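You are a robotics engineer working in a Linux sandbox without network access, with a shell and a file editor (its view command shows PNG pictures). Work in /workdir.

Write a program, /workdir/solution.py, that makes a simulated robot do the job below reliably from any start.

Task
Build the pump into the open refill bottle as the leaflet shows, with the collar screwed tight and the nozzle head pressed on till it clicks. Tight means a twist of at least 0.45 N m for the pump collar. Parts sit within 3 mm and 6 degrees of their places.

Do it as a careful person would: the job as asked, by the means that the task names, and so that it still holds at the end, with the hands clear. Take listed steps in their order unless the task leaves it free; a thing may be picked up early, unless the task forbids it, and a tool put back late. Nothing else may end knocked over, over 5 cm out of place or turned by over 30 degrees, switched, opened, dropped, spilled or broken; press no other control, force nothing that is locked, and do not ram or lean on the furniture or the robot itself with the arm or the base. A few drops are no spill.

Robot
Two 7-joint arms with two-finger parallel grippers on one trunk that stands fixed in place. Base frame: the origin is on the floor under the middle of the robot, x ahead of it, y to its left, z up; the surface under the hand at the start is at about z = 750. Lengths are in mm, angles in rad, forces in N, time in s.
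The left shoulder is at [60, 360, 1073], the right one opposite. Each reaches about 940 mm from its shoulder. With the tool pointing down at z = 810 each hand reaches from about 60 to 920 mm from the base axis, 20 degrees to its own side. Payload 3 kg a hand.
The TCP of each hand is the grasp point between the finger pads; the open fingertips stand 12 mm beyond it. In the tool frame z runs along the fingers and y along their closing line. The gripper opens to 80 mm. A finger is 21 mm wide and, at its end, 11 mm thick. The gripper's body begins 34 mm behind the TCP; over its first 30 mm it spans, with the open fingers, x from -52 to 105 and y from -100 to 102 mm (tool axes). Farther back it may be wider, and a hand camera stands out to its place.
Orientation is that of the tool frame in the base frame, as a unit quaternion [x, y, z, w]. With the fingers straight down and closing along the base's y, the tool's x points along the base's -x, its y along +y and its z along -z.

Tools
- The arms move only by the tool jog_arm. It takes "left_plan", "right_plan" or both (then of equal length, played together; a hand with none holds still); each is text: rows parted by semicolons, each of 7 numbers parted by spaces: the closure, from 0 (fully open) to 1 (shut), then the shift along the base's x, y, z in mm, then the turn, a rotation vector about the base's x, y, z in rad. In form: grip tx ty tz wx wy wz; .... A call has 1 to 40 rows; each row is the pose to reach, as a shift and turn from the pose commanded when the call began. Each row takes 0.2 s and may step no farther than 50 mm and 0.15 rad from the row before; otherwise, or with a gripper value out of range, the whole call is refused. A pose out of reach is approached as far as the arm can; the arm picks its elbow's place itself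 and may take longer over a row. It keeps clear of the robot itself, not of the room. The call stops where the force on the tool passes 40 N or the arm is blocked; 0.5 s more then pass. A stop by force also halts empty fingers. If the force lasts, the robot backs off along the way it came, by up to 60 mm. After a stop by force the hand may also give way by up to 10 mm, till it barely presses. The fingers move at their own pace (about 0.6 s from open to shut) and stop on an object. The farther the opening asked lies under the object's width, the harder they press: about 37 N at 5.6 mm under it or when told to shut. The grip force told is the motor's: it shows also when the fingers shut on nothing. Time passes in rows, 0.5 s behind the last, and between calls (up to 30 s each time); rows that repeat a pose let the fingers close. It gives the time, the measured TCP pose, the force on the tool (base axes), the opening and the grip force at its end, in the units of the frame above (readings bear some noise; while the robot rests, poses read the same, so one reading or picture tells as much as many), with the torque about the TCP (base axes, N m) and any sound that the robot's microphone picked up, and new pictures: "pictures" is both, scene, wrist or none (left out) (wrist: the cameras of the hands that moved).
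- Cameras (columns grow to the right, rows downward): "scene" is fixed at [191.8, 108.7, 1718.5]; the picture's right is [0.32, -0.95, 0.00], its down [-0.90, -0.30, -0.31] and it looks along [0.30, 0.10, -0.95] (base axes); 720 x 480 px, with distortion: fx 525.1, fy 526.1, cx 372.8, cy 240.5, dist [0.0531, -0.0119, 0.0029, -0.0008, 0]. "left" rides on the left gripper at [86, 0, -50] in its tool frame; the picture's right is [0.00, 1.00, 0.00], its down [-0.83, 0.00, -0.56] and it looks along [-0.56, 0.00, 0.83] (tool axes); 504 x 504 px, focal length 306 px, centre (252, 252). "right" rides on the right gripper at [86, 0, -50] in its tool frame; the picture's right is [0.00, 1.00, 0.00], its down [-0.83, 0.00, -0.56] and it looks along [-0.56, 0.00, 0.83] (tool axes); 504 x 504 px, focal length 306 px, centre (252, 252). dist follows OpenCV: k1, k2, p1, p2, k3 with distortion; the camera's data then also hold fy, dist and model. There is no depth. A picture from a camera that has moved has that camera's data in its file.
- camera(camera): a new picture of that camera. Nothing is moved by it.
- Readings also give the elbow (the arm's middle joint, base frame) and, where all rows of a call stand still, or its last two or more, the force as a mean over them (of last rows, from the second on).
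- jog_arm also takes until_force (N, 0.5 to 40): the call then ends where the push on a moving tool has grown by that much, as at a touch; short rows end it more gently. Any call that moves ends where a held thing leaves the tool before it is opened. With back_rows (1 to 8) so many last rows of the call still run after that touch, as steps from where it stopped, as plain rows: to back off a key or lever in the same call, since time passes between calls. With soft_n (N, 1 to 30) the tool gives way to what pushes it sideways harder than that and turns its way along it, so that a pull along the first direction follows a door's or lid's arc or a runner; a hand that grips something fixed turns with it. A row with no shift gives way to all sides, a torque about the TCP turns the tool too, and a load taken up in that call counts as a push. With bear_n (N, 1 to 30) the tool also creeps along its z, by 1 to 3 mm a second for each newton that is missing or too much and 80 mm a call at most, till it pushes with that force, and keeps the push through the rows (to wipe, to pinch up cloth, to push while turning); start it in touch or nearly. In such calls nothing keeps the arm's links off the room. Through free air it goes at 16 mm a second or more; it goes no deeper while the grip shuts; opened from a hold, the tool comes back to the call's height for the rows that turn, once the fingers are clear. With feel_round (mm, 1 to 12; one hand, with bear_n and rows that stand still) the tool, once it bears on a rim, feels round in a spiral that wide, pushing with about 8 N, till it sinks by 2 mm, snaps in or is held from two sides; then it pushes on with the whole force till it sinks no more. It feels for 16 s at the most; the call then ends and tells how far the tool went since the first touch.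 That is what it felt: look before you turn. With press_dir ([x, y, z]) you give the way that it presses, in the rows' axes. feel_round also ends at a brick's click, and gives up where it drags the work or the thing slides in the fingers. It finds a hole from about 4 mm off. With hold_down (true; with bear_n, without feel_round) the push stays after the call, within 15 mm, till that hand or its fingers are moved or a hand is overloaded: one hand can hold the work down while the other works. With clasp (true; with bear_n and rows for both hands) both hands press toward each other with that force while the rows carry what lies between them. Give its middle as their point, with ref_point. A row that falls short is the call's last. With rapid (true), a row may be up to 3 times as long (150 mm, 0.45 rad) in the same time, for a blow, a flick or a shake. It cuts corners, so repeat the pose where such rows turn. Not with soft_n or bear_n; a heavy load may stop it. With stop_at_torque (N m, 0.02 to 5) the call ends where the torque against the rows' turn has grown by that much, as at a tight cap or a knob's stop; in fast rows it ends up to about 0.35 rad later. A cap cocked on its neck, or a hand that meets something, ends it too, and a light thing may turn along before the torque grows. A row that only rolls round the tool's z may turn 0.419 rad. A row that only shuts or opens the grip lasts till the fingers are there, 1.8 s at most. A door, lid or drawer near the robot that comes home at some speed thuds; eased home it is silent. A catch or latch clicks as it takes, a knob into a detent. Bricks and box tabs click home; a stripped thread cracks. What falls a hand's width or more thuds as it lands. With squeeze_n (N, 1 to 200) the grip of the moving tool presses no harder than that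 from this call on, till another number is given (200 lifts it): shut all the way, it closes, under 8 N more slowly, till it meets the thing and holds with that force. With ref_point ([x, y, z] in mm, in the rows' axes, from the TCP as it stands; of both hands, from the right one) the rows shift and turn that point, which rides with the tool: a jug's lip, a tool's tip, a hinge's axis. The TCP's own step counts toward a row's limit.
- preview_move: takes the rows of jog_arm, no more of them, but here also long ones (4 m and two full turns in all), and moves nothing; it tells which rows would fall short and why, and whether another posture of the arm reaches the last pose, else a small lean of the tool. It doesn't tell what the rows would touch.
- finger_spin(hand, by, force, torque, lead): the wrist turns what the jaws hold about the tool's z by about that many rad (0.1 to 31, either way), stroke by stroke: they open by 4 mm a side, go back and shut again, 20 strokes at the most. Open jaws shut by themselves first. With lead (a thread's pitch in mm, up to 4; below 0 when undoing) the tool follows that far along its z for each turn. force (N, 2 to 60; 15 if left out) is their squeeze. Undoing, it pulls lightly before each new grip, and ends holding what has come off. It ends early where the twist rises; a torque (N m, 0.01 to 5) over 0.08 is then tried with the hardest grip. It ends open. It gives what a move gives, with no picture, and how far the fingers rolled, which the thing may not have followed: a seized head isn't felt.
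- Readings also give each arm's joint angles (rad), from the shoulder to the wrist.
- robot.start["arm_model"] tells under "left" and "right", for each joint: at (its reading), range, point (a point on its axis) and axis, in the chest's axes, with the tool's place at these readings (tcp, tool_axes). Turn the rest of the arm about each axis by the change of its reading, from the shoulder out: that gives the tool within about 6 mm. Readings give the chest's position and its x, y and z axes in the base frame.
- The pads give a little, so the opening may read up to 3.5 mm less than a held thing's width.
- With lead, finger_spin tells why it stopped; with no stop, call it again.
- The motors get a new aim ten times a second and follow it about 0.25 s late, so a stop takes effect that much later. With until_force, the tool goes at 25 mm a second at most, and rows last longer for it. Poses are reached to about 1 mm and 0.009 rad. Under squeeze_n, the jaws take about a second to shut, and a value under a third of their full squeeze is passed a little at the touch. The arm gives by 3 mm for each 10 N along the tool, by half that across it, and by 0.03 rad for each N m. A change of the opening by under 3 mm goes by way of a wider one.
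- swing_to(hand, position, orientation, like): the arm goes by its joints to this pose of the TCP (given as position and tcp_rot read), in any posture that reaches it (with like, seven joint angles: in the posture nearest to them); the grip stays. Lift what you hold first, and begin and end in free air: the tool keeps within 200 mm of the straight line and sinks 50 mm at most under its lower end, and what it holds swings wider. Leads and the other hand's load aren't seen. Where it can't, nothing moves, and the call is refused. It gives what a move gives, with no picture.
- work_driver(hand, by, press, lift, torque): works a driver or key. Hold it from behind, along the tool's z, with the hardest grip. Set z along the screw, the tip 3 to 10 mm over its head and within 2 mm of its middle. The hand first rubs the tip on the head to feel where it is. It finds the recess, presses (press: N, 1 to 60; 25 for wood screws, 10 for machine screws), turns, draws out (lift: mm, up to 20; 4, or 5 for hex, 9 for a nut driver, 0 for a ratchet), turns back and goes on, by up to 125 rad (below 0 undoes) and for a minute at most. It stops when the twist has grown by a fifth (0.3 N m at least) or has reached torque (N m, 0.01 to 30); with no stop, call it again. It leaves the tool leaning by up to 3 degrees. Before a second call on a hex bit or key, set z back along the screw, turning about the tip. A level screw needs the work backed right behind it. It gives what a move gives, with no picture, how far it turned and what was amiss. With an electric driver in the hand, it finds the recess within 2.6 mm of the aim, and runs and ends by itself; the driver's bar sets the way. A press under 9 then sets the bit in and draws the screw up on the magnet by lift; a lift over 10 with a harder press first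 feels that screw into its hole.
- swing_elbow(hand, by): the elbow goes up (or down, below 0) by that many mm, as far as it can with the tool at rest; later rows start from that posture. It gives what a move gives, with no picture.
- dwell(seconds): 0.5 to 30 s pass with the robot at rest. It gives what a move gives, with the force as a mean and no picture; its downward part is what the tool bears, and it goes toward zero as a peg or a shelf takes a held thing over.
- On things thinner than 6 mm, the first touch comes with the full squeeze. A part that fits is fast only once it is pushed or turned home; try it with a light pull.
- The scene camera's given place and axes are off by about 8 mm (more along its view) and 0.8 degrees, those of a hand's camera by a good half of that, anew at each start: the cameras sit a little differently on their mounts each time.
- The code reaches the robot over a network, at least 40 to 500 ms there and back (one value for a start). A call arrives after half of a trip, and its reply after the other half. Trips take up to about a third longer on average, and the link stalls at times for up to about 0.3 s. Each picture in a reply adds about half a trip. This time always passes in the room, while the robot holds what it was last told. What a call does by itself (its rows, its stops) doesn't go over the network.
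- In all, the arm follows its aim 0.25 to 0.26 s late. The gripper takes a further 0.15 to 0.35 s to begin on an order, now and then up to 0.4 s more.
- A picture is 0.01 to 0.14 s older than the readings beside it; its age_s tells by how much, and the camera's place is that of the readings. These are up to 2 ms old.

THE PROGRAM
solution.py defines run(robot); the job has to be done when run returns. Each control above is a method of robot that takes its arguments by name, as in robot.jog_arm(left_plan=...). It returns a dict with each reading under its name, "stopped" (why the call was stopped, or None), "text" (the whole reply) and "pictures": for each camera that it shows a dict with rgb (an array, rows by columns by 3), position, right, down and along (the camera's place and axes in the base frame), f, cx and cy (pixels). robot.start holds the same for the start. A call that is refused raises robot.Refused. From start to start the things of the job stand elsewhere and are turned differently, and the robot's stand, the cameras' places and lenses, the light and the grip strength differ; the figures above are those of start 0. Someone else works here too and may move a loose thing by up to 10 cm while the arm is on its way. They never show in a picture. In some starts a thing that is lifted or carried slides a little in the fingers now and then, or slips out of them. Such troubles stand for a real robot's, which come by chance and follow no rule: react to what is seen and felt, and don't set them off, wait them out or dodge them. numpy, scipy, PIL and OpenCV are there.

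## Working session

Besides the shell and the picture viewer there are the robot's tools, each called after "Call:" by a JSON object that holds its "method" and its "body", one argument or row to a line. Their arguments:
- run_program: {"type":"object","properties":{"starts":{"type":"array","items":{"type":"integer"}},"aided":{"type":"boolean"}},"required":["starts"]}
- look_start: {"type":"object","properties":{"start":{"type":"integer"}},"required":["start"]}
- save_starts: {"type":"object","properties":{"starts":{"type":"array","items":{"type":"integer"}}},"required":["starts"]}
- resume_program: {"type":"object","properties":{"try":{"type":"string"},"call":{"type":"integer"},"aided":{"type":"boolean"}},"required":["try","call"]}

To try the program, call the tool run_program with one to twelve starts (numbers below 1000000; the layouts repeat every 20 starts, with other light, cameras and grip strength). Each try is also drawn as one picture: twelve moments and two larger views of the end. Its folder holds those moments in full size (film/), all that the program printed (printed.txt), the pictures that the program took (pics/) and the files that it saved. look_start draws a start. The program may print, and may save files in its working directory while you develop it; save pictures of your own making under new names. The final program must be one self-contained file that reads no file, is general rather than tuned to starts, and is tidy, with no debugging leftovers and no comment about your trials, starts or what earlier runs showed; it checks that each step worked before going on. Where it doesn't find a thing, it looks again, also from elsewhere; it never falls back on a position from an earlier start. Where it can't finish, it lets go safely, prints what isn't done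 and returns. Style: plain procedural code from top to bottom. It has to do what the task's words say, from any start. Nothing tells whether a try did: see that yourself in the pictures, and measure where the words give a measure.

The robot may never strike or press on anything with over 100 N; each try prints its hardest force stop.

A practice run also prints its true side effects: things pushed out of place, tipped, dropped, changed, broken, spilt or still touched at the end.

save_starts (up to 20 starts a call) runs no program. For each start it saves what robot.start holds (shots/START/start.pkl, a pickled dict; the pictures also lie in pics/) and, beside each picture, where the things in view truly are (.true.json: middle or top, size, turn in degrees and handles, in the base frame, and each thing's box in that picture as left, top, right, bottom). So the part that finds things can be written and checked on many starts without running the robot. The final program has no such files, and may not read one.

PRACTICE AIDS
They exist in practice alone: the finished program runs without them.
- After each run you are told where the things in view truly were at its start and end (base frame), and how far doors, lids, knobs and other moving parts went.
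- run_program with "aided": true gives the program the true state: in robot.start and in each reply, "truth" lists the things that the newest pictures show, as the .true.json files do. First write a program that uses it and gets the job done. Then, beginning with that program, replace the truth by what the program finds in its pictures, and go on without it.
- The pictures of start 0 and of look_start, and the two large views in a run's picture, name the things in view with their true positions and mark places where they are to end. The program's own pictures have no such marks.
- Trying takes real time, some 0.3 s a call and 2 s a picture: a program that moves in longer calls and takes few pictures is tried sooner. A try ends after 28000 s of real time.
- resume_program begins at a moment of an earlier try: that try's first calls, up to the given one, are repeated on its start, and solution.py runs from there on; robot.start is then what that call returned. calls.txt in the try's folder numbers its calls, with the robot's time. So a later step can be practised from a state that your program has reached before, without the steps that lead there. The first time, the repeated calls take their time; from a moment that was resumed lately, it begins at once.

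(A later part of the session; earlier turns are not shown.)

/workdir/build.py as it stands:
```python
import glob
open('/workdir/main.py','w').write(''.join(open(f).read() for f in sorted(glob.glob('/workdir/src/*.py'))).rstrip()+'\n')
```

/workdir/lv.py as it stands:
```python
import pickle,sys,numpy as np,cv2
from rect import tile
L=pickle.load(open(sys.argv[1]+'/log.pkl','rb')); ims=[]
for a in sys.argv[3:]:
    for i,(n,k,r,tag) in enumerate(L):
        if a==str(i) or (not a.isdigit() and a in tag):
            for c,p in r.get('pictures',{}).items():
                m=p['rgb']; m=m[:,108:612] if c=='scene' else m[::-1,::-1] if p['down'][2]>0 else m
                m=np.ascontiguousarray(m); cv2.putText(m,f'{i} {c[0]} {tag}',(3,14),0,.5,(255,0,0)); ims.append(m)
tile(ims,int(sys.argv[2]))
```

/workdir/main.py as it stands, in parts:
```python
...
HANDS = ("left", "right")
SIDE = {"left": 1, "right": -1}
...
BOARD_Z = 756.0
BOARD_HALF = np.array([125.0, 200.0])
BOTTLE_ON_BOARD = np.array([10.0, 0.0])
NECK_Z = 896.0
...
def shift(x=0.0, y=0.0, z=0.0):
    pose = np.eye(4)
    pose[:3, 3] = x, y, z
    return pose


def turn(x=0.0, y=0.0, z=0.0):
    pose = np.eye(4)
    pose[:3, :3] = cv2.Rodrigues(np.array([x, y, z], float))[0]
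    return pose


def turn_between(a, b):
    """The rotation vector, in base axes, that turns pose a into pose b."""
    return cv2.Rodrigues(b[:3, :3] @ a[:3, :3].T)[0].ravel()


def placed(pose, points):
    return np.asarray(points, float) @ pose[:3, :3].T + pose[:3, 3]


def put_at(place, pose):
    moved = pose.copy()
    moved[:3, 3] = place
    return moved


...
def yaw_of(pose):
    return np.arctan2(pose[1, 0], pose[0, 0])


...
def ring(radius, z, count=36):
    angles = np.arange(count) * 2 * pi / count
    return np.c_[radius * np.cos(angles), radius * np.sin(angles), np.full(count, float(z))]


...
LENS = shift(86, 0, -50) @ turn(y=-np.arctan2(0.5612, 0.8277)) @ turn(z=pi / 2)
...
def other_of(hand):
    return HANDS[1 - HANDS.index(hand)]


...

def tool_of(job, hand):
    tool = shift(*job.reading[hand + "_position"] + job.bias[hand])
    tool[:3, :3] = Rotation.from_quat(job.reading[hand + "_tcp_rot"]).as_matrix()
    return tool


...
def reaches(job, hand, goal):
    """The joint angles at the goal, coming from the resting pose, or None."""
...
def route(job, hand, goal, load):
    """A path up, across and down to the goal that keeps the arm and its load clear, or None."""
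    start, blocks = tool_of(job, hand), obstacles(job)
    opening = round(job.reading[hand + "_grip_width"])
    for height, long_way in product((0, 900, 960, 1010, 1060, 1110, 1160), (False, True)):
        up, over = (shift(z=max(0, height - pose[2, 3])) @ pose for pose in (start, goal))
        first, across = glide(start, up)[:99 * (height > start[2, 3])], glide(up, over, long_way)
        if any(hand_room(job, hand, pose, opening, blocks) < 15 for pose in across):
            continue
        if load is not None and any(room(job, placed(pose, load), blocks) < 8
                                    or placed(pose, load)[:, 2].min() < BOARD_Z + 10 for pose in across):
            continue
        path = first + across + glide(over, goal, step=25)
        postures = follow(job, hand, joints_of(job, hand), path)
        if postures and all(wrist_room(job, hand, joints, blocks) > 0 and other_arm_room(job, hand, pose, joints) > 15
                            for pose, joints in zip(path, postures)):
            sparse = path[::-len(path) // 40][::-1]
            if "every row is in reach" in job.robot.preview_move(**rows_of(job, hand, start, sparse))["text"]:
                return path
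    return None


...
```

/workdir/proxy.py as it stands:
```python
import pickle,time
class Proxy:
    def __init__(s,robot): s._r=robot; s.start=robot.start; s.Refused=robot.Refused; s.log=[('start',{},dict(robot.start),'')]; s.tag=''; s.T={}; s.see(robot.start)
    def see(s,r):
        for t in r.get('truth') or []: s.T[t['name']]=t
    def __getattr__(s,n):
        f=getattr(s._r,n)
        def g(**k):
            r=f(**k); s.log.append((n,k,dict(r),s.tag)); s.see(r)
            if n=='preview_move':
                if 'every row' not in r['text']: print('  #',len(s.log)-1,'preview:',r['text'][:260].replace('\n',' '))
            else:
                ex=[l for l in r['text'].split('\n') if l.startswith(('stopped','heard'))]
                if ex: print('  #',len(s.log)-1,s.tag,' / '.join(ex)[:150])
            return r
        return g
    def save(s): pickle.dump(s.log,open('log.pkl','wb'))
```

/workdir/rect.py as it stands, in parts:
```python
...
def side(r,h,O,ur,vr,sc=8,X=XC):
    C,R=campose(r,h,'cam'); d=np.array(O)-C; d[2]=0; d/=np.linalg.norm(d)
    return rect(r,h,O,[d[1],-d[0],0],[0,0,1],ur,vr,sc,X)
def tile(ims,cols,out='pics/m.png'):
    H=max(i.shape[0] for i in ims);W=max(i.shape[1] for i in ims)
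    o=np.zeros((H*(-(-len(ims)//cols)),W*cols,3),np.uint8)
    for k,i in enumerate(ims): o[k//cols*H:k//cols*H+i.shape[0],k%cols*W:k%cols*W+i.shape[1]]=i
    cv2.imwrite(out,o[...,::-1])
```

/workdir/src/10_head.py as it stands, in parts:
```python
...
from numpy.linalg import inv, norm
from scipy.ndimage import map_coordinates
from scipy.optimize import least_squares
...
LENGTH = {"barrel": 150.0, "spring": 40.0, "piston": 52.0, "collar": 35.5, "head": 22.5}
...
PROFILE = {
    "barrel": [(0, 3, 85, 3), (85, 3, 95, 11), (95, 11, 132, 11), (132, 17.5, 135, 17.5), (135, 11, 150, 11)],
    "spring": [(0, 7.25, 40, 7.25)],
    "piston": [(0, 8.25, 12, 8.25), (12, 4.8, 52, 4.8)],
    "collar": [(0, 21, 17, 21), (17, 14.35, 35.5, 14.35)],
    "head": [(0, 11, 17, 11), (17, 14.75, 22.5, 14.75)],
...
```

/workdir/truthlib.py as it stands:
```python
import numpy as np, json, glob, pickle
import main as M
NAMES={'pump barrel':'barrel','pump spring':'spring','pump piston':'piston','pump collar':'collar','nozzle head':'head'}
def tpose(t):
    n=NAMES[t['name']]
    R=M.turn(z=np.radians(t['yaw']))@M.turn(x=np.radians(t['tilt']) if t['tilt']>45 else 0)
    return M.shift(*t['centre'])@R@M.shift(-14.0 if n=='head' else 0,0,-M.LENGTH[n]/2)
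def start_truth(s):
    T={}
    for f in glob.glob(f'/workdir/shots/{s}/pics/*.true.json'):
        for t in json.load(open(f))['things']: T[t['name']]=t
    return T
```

```bash
cd /workdir
cat > src/40_vision.py <<'E'
# ---------------------------------------------------------------- pictures

def look(job, hand):
    """A new picture of a hand's camera, with the pose it was taken from."""
    return view_from(job.robot.camera(camera=hand)["pictures"][hand], hand, job.reading)


def view_from(picture, hand, reading):
    left, _, right = np.linalg.svd(np.c_[picture["right"], picture["down"], picture["along"]])
    lens = np.eye(4)
    lens[:3, :3] = left @ right
    rgb = picture["rgb"].astype(np.float32)
    grey = cv2.cvtColor(rgb, cv2.COLOR_RGB2GRAY)
    return SimpleNamespace(hand=hand, rgb=rgb, grey=grey, light=np.percentile(grey, 75), maps={}, f=picture["f"],
                           centre=np.array([picture["cx"], picture["cy"]]) - 0.5,
                           tool=put_at(reading[hand + "_position"], lens @ inv(LENS)),
                           grips={side: reading[side + "_grip_width"] for side in HANDS},
                           other=reading_pose(reading, other_of(hand)))


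def camera_of(job, view):
    return shift(*job.bias[view.hand]) @ view.tool @ LENS @ job.mount[view.hand]


def pixels(job, view, points):
    seen = placed(inv(camera_of(job, view)), points)
    return seen[..., :2] / np.maximum(seen[..., 2:], 1) * view.f + view.centre


def sample(image, spots):
    return map_coordinates(image, [spots[..., 1], spots[..., 0]], order=1, mode="nearest")


def hull_of(spots):
    """The corners of the convex hull of picture points, by index, and the outward normal of each side."""
    order = cv2.convexHull(spots.astype(np.float32), returnPoints=False).ravel()
    sides = spots[np.roll(order, -1)] - spots[order]
    return order, sides[:, ::-1] * [1, -1] / np.maximum(norm(sides, axis=1, keepdims=True), 1e-9)


def outside(spots, corners):
    """How many pixels each spot lies outside the hull of the corners."""
    order, normals = hull_of(corners)
    return (spots @ normals.T - (corners[order] * normals).sum(axis=1)).max(axis=-1)


def corners_of(xs, ys, zs):
    return np.array(list(product(xs, ys, zs)), float)


def gripper_solids(opening, body):
    half = opening / 2
    tip = corners_of((-10.5, 10.5), (half - 0.5, half + 11.5), (-9, 12.5))
    shank = np.vstack([corners_of((-10.5, 10.5), (half + 2, half + 14), [-8]),
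                       corners_of((-11, 11), (half + 3, half + 27), [-36])])
    solids = [solid * [1, side, 1] for solid in (tip, shank) for side in (1, -1)]
    return solids + body * [corners_of((-26, 26), (-102, 102), (-100, -34)), corners_of((-52, -30), (-16, 16), (-90, -45)),
                            corners_of((67, 105), (-20, 20), (-68, -34))]


def bottle_solids(job):
    body = np.vstack([corners_of((-33, 33), (-55, 55), (756, 782)), corners_of((-26, 26), (-47, 47), [858]), ring(24, 878, 8)])
    neck = np.vstack([ring(19, 870, 12), ring(19, NECK_Z + 1, 12)])
    return [placed(job.board @ shift(*BOTTLE_ON_BOARD), solid) for solid in (body, neck)]


def in_sight(job, view, points, screens=(), margin=2.5):
    """Which points are in the picture and not covered by a gripper or by a nearer one of the screens."""
    spots = pixels(job, view, points)
    clear = ((spots > 5) & (spots < [498, 486])).all(axis=-1)
    camera = camera_of(job, view)[:3, 3]
    own = shift(*job.bias[view.hand]) @ view.tool
    grippers = [placed(own, solid) for solid in gripper_solids(view.grips[view.hand], False)]
    grippers += [placed(view.other, solid) for solid in gripper_solids(view.grips[other_of(view.hand)], True)]
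    for index, solid in enumerate(grippers + list(screens)):
        if placed(inv(camera_of(job, view)), solid)[:, 2].min() > 5:
            covered = outside(spots, pixels(job, view, solid)) < margin
            if index >= len(grippers):
                covered &= norm((points - camera)[..., :2], axis=-1) > norm((solid.mean(axis=0) - camera)[:2]) - 25
            clear &= ~covered
    return clear


def edge_profiles(image, spots, normals, reach, floor, signed=True):
    """For each spot, how well an edge from bright inside to dark outside fits each offset along its normal."""
    offsets = np.arange(-reach - 1, reach + 1.01, 0.5)
    along = normals[:, None, ::-1] * [1, -1]
    line = spots[:, None] + offsets[:, None] * normals[:, None]
    values = np.mean([sample(image, line + step * along) for step in (-1, 0, 1)], axis=0)
    falls = values[:, :-4] - values[:, 4:]
    falls = np.maximum(falls, 0) if signed else abs(falls)
    return offsets[2:-2], falls / np.maximum(falls.max(axis=1, keepdims=True, initial=0), floor)


def nearest_edges(offsets, profiles):
    """The offset of each spot's best edge, a near one preferred, and how strong it is."""
    rows = np.arange(len(profiles))
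    best = np.argmax(profiles * np.exp(-0.5 * (offsets / offsets[-1]) ** 2), axis=1)
    for _ in range(2):
        steps = np.clip(best[:, None] + [-1, 0, 1], 0, len(offsets) - 1)
        best = steps[rows, profiles[rows[:, None], steps].argmax(axis=1)]
    before, peak, after = (profiles[rows, np.clip(best + step, 0, len(offsets) - 1)] for step in (-1, 0, 1))
    between = np.clip(0.5 * (after - before) / np.maximum(2 * peak - before - after, 1e-6), -1, 1)
    return offsets[best] + 0.5 * between, peak * (best > 0) * (best < len(offsets) - 1)


def nudge(values):
    return shift(*values[:3]) @ turn(*values[3:6])


# ---------------------------------------------------------------- the board and the leaflet

def plane_grid(frame, xs, ys, z):
    x, y = np.meshgrid(xs, ys, indexing="ij")
    return placed(frame, np.stack([x, y, np.full(x.shape, z)], axis=-1))


def find_board(job, views):
    """The board's rough pose: the cream rectangle on the table. None if no view shows it."""
    xs, ys = np.arange(100, 1100, 4.0), np.arange(-700, 700, 4.0)
    grid = plane_grid(np.eye(4), xs, ys, BOARD_Z)
    total, count = np.zeros(grid.shape[:2]), np.zeros(grid.shape[:2])
    for view in views:
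        red, green, blue = cv2.split(cv2.GaussianBlur(view.rgb, (0, 0), 1.5))
        cream = sample((green - blue) / (green + blue + 10), pixels(job, view, grid))
        seen = in_sight(job, view, grid) & (sample(view.grey, pixels(job, view, grid)) > 0.5 * view.light)
        if seen.any():
            total += seen * np.clip(cream - np.percentile(cream[seen], 35), -0.01, 0.05)
            count += seen
    cream = np.where(count > 0, total / np.maximum(count, 1), 0.0).astype(np.float32)
    offsets = plane_grid(np.eye(4), *[np.arange(-280, 281, 4.0)] * 2, 0)
    found = []
    for yaw in radians(np.arange(-40, 41, 2)):
        beyond = (abs(placed(turn(z=-yaw), offsets)[..., :2]) - BOARD_HALF).max(axis=-1)
        inner, outer = (beyond < 0) & (beyond > -40), (beyond >= 0) & (beyond < 24)
        scores = cv2.filter2D(cream, -1, inner / inner.sum() - outer / outer.sum(), borderType=cv2.BORDER_CONSTANT)
        row, column = np.unravel_index(scores.argmax(), scores.shape)
        found.append((scores[row, column], xs[row], ys[column], yaw))
    score, x, y, yaw = max(found)
    return shift(x, y) @ turn(z=yaw) if score > 0.012 else None


def board_edges(job, view, reach):
    """Points of the board's outline in its own frame, where the picture shows them, and their normals."""
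    rim, outward = [], []
    for axis, sign in product((0, 1), (1, -1)):
        for run in np.arange(18 - BOARD_HALF[1 - axis], BOARD_HALF[1 - axis] - 17, 7.0):
            rim.append([*np.roll([sign * BOARD_HALF[axis], run], axis), BOARD_Z])
            outward.append([*np.roll([sign, 0.0], axis), 0])
    rim, outward = np.array(rim), np.array(outward)
    spots = pixels(job, view, placed(job.board, rim))
    along = pixels(job, view, placed(job.board, rim + np.cross([0, 0, 1], outward))) - spots
    normals = along[:, ::-1] * [-1, 1] / norm(along, axis=1, keepdims=True)
    offsets, strength = nearest_edges(*edge_profiles(view.grey, spots, normals, reach, 0.04 * view.light))
    side_shows = ((placed(inv(job.board), camera_of(job, view)[:3, 3]) - rim) * outward).sum(axis=1) > 0
    good = in_sight(job, view, placed(job.board, rim), bottle_solids(job), reach) & (strength > 0.7)
    good &= ~side_shows | (reach > 4)
    return rim[good], (spots + offsets[:, None] * normals)[good], normals[good]


def calibrate(job, views, cameras=True):
    """Fits the board's pose, and how each camera sits on its hand, to the board's outline; returns the misfit."""
    board, mount, bias = job.board, dict(job.mount), dict(job.bias)
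    spread = np.r_[50, 50, 0.2, np.tile([8, 8, 8, 0.012, 0.012, 0.012], 2), 0.5, 0.5, 0.5][:18 if cameras else 3]

    def misfits(values, edges):
        x, y, yaw, *rest = np.r_[values * spread, np.zeros(15)][:18]
        job.board = board @ shift(x, y) @ turn(z=yaw)
        for index, hand in enumerate(HANDS):
            job.mount[hand] = mount[hand] @ nudge(rest[6 * index:])
            job.bias[hand] = bias[hand] + SIDE[hand] * np.array(rest[12:])
        return np.concatenate([((pixels(job, view, placed(job.board, rim)) - spots) * normals).sum(axis=1)
                               for view, (rim, spots, normals) in zip(views, edges)] + [0.5 * values])

    values = np.zeros(len(spread))
    for reach in (14, 8, 4, 2.5, 2.5):
        edges = [board_edges(job, view, reach) for view in views]
        values = least_squares(misfits, values, loss="cauchy", f_scale=reach / 7, args=(edges,)).x
        left_over = misfits(values, edges)
    return np.median(abs(left_over)) if len(left_over) > 30 * len(views) else np.inf


E
python - <<'E'
s=open('/workdir/src/20_geometry.py').read()
s=s.replace('''def tool_of(job, hand):
    tool = shift(*job.reading[hand + "_position"] + job.bias[hand])
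    tool[:3, :3] = Rotation.from_quat(job.reading[hand + "_tcp_rot"]).as_matrix()
    return tool
''','''def reading_pose(reading, hand):
    tool = shift(*reading[hand + "_position"])
    tool[:3, :3] = Rotation.from_quat(reading[hand + "_tcp_rot"]).as_matrix()
    return tool


def tool_of(job, hand):
    return shift(*job.bias[hand]) @ reading_pose(job.reading, hand)
''')
open('/workdir/src/20_geometry.py','w').write(s)
E
python build.py
cat > data.py <<'E'
import pickle,glob,numpy as np,cv2,os
import main as M
from types import SimpleNamespace as NS
from truthlib import tpose,NAMES
np.set_printoptions(precision=2,suppress=True,linewidth=220)
RUNS=sorted(glob.glob('/workdir/runs/01[34]_*'))
def load(run):
    L=pickle.load(open(run+'/log.pkl','rb')); V=[]; reading=L[0][2]; T={}
    for i,(n,k,r,tag) in enumerate(L):
        if 'left_position' in r: reading=r
        for t in r.get('truth') or []: T[t['name']]=t
        for c,p in (r.get('pictures') or {}).items():
            if c!='scene':
                v=M.view_from(p,c,reading); v.tag=tag or 'start'; v.i=i; v.T=dict(T); v.now={t['name']:t for t in r.get('truth') or []}; V.append(v)
    job=NS(robot=NS(start=L[0][2]),reading=reading,bias={h:np.zeros(3) for h in M.HANDS},mount={h:np.eye(4) for h in M.HANDS},built=[],loose={},board=np.eye(4),leaflet=M.shift(2000))
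    f=run+'/cal.pkl'
    if os.path.exists(f): job.board,job.mount,job.bias=pickle.load(open(f,'rb'))
    return job,V
E
cat > t.py <<'E'
from data import *
import time
for run in RUNS:
    job,V=load(run); job.bias={h:np.zeros(3) for h in M.HANDS}; job.mount={h:np.eye(4) for h in M.HANDS}; t0=time.time()
    b=M.find_board(job,[v for v in V if v.tag=='first']); tb=np.array(V[8].T['pump board']['centre'][:2])
    job.board=b; e=M.calibrate(job,[v for v in V if v.tag in('first','survey')])
    print(run[-7:],b[:2,3]-tb,'->',job.board[:2,3]-tb,'%.2f'%np.degrees(M.yaw_of(job.board)),'mad %.3f'%e,job.bias['left'],*[np.r_[job.mount[h][:3,3],np.degrees(M.turn_between(np.eye(4),job.mount[h]))].round(1) for h in M.HANDS],'%.1fs'%(time.time()-t0))
    pickle.dump((job.board,job.mount,job.bias),open(run+'/cal.pkl','wb'))
E
export OMP_NUM_THREADS=1 OPENBLAS_NUM_THREADS=1; python t.py
```

```text
start21 [-7. -3.] -> [-0.85  0.24] 0.10 mad 0.098 [-0.12  0.2   0.92] [ 0.3  2.7 -5.8 -0.5  0.3 -0. ] [-0.9  2.2 -2.3 -0.1  0.  -0.6] 2.2s
start20 [ 1. -5.] -> [-0.24  0.28] 0.13 mad 0.113 [-0.21  0.23 -0.25] [ 0.6 -0.2  3.8 -0.1  0.3 -0.1] [ 2.7 -0.4 10.5  0.1  0.5 -0.1] 1.9s
start23 [-1. -1.] -> [0.29 0.26] 0.11 mad 0.072 [-0.15  0.12  1.47] [-1.7  1.6  2.7  0.3 -0.7 -0.1] [-4.3  1.8 -4.5 -0.4  0.2 -0.4] 2.0s
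start24 [-1.  5.] -> [-0.72  0.32] 0.00 mad 0.087 [-0.02  0.08  0.42] [-6.2  3.3  4.1  0.1 -0.1 -0.4] [-0.4 -2.2 -3.3  0.3 -0.3  0.1] 1.9s
start25 [-3.  1.] -> [0.09 0.44] 0.04 mad 0.084 [-0.04  0.13 -0.06] [-0.9  4.8 -5.5  0.1  0.3  0. ] [ 0.1  1.3  4.5 -0.2 -0.5 -0.2] 2.0s
start27 [-3. -3.] -> [-0.52 -0.41] -0.07 mad 0.098 [ 0.12  0.14 -0.17] [-1.3  2.   8.2  0.2  0.1 -0.2] [ 0.8 -1.6 -5.3 -0.4  0.   0.2] 2.1s
start28 [-7. -5.] -> [-0.03 -0.13] 0.02 mad 0.090 [ 0.06  0.02 -0.26] [ 0.3  5.8 -6.5 -0.6 -0.1  0.1] [ -1.7   2.9 -11.    0.3   0.9   0.4] 2.3s
start29 [1. 1.] -> [-0.22  0.76] -0.13 mad 0.081 [0.29 0.27 0.18] [-1.2 -2.3  5.4  0.2 -0.1  0.2] [1.4 6.  1.2 0.3 0.1 0. ] 2.3s
start32 [-7. -7.] -> [-0.47 -0.47] 0.00 mad 0.094 [ 0.02  0.19 -0.4 ] [ 4.3  6.3  6.2 -0.2  0.9  0.4] [ 1.6  1.  -6.1 -0.1 -0.  -0.3] 2.8s
start33 [-1.  3.] -> [-0.35 -0.  ] -0.11 mad 0.082 [0.07 0.12 0.31] [ 1.4  2.9 -9.1  0.2 -0.4 -0.1] [-1.8  2.6  0.4  0.1 -0.1 -0.5] 2.7s
start34 [-3.  3.] -> [-0.59  0.39] -0.05 mad 0.088 [0.04 0.16 0.22] [-0.1 -0.4 -8.2 -0.4 -0.2  0.2] [  1.1   0.5 -10.8  -0.1  -0.4  -0.1] 2.2s
start36 [-3.  3.] -> [-0.46  0.1 ] 0.12 mad 0.098 [-0.08  0.2  -0.17] [-6.9  1.2 -2.7  0.2  0.  -0.5] [ 1.7 -0.6  5.6 -0.2 -0.   0.3] 2.5s
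start38 [1. 3.] -> [-0.55 -0.05] 0.10 mad 0.104 [-0.05  0.14  0.34] [-5.6  0.7 -6.7  0.3  0.1 -0.1] [-3.5  1.7 -1.5 -0.   0.1  0.2] 2.7s
```

```bash
cd /workdir; cat > src/45_parts.py <<'E'
# ---------------------------------------------------------------- finding the parts

def part_solids(name):
    """The convex pieces of a part."""
    solids = [np.vstack([ring(r0, z0), ring(r1, z1)]) for z0, r0, z1, r1 in PROFILE[name]]
    if name == "head":
        cuts = [corners_of([reach], (-half, half), (low, high)) for reach, half, low, high in SPOUT]
        solids += [np.vstack(pair) for pair in zip(cuts, cuts[1:])]
    return solids


def edge_map(view, name):
    """A picture whose values fall at the part's outline, and the least fall that counts as an edge."""
    if name not in view.maps:
        if name == "piston":
            view.maps[name] = view.rgb[..., 2] - view.rgb[..., 0], 0.15 * view.light
        elif name == "spring":
            disc = cv2.getStructuringElement(cv2.MORPH_ELLIPSE, (15, 15))
            closed, opened = (cv2.morphologyEx(view.grey, way, disc) for way in (cv2.MORPH_CLOSE, cv2.MORPH_OPEN))
            view.maps[name] = cv2.GaussianBlur((closed - opened) / (closed + 20), (0, 0), 0.8), 0.15
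        elif name == "barrel":
            view.maps[name] = view.rgb[..., 2], 0.07 * view.light
        else:
            view.maps[name] = -np.sqrt(view.grey + 5), 0.12 * np.sqrt(view.light)
    return view.maps[name]


def outline(job, view, solids, pose, screens, gap=2.5):
    """Points in the part's frame that lie on its visible outline, and the outline's normals there."""
    spots = [pixels(job, view, placed(pose, solid)) for solid in solids]
    points, normals = [], []
    for index, solid in enumerate(solids):
        order, sides = hull_of(spots[index])
        ends = np.r_[order, order[0]]
        run = np.r_[0, np.cumsum(norm(np.diff(spots[index][ends], axis=0), axis=1))]
        marks = np.linspace(0, run[-1], min(int(run[-1] / gap), 150) + 2)[:-1] + 1e-6
        side = np.searchsorted(run, marks) - 1
        part = ((marks - run[side]) / np.diff(run)[side])[:, None]
        rim = solid[ends[side]] * (1 - part) + solid[ends[side + 1]] * part
        beside = pixels(job, view, placed(pose, rim)) + sides[side]
        bare = np.all([outside(beside, other) > 0.9 for other in spots], axis=0)
        points.append(rim[bare])
        normals.append(sides[side][bare])
    points, normals = np.vstack(points), np.vstack(normals)
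    seen = in_sight(job, view, placed(pose, points), screens)
    return points[seen], normals[seen]


def outline_evidence(job, name, views, pose, axes, reach, screens, solids):
    """For all outline points: how each small move of the part shifts them, in pixels, and their edge profiles."""
    slopes, profiles = [], []
    for view in views:
        points, normals = outline(job, view, solids, pose, screens)
        spots = pixels(job, view, placed(pose, points))
        moved = [pixels(job, view, placed(axes @ nudge(step) @ inv(axes) @ pose, points)) for step in np.eye(6) * 1e-3]
        slopes.append(((np.array(moved) - spots) * normals).sum(axis=2).T * 1e3)
        image, floor = edge_map(view, name)
        offsets, profile = edge_profiles(image, spots, normals, reach, floor, signed=name != "barrel")
        profiles.append(profile)
    return np.vstack(slopes), offsets, np.vstack(profiles)


def fit_part(job, name, views, pose, spread, axes=None, screens=(), reaches=(12, 6, 3, 2), solids=None):
    """Moves the part's model from a first guess onto its outline in the views.

    spread tells how far it may be off, in shifts along and turns about the axes. Returns the pose
    and the share of the outline that has an edge.
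    """
    solids = solids or part_solids(name)
    axes = put_at(placed(pose, [0, 0, LENGTH[name] / 2]), np.eye(4)) if axes is None else axes
    spread, total, guess = np.maximum(spread, 1e-6), np.zeros(6), pose
    random = np.random.default_rng(0)
    for reach in reaches:
        slopes, offsets, profiles = outline_evidence(job, name, views, pose, axes, reach, screens, solids)
        if len(slopes) < 15:
            return guess, 0.0
        if reach > 4:
            padded = np.pad(gaussian_filter1d(profiles, reach / 6, axis=1), ((0, 0), (1, 1)))
            middle, scatter = np.zeros(6), np.diag((spread * reach / reaches[0]) ** 2)
            for _ in range(5):
                trials = random.multivariate_normal(middle, scatter, 600)
                columns = np.clip(np.rint((trials @ slopes.T + reach) * 2) + 1, 0, len(offsets) + 1).astype(int)
                scores = padded[np.arange(len(slopes)), columns].mean(axis=1)
                best = trials[np.argsort(0.004 * (((total + trials) / spread) ** 2).sum(axis=1) - scores)[:30]]
                middle, scatter = best.mean(axis=0), np.cov(best.T) * 1.5
            total += middle
        else:
            found, strength = nearest_edges(offsets, profiles)
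            step = np.zeros(6)
            for _ in range(6):
                weights = 0.5 * strength ** 2 / (1 + ((slopes @ step - found) / (0.3 * reach)) ** 2)
                step = np.linalg.solve(slopes.T * weights @ slopes + np.diag(spread ** -2),
                                       slopes.T * weights @ found - total / spread ** 2)
            total += step
        pose = axes @ nudge(total) @ inv(axes) @ guess
    _, offsets, profiles = outline_evidence(job, name, views, pose, axes, 4, screens, solids)
    return pose, profiles[:, abs(offsets) <= 0.5].max(axis=1).mean() if len(profiles) >= 15 else 0.0


E
sed -i 's/^from scipy.ndimage import map_coordinates/from scipy.ndimage import gaussian_filter1d, map_coordinates/' src/10_head.py
python - <<'E'
s=open('/workdir/src/10_head.py').read()
s=s.replace('''}


class''','''}
# cuts through the spout: distance from the axis, half width, underside, top
SPOUT = [(12, 4.5, 15, 21), (32, 3.5, 14, 19.5), (43, 2.8, 10, 15)]


class''')
open('/workdir/src/10_head.py','w').write(s)
E
python build.py
cat >> data.py <<'E'
INV={v:k for k,v in NAMES.items()}
def crop(job,v,name,pose,size=300,solids=None,screens=(),feat=False,label='',rad=None):
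    solids=solids or M.part_solids(name)
    sp=M.pixels(job,v,M.placed(pose,np.vstack(solids))); c=(sp.max(0)+sp.min(0))/2; r=rad or (sp.max(0)-sp.min(0)).max()/2*1.15+5; k=size/2/r
    up=-1 if M.camera_of(job,v)[2,1]>0 else 1
    A=np.array([[k*up,0,size/2-k*up*c[0]],[0,k*up,size/2-k*up*c[1]]])
    src=((v.rgb/255)**.6*255).astype(np.uint8)
    if feat: m=M.edge_map(v,name)[0]; src=np.dstack([cv2.normalize(m,None,0,255,cv2.NORM_MINMAX).astype(np.uint8)]*3)
    im=cv2.warpAffine(src,A,(size,size),flags=cv2.INTER_CUBIC)
    p,n=M.outline(job,v,solids,pose,screens)
    for u in M.pixels(job,v,M.placed(pose,p))@A[:,:2].T+A[:,2]: cv2.circle(im,(int(round(u[0])),int(round(u[1]))),1,(255,0,0),-1)
    cv2.putText(im,label or f'{v.i} {v.tag}',(2,12),0,.42,(255,255,0)); return im
from rect import tile
E
cat > t.py <<'E'
from data import *
job,V=load(RUNS[0]); ims=[]
for n in M.ORDER:
    vs=[v for v in V if v.tag in(n+' side',n+' hover')]; g=tpose(vs[-1].T[INV[n]])
    p,q=M.fit_part(job,n,vs,g,[3,3,2,.03,.03,.1*(n in('head','barrel'))]); print(n,(p-g)[:3,3],np.degrees(M.turn_between(g,p)),q)
    ims+=[crop(job,v,n,p) for v in vs]
    for t in ('held','watch','done'):
        v=[v for v in V if v.tag==n+' '+t][0]; g=tpose(v.T[INV[n]])
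        p,q=M.fit_part(job,n,[v],g,[1,1,1,.01,.01,.02*(n=='head')],reaches=(6,3,2)); ims.append(crop(job,v,n,p))
tile(ims,5)
E
python t.py
```

```text
barrel [0.148 0.679 0.7  ] [ 0.052 -0.06   0.147] 0.8622627
spring [ 0.428 -0.156 -1.052] [ 0.894 -0.601  0.   ] 0.9342612
piston [ 1.238  0.7   -1.277] [ 0.836 -0.624 -0.   ] 0.9959606
collar [ 0.691 -0.325 -0.742] [-0.494 -2.759  0.   ] 0.9220738
head [ 0.009 -0.303 -0.582] [-0.17   1.062 -0.491] 0.69568527
```

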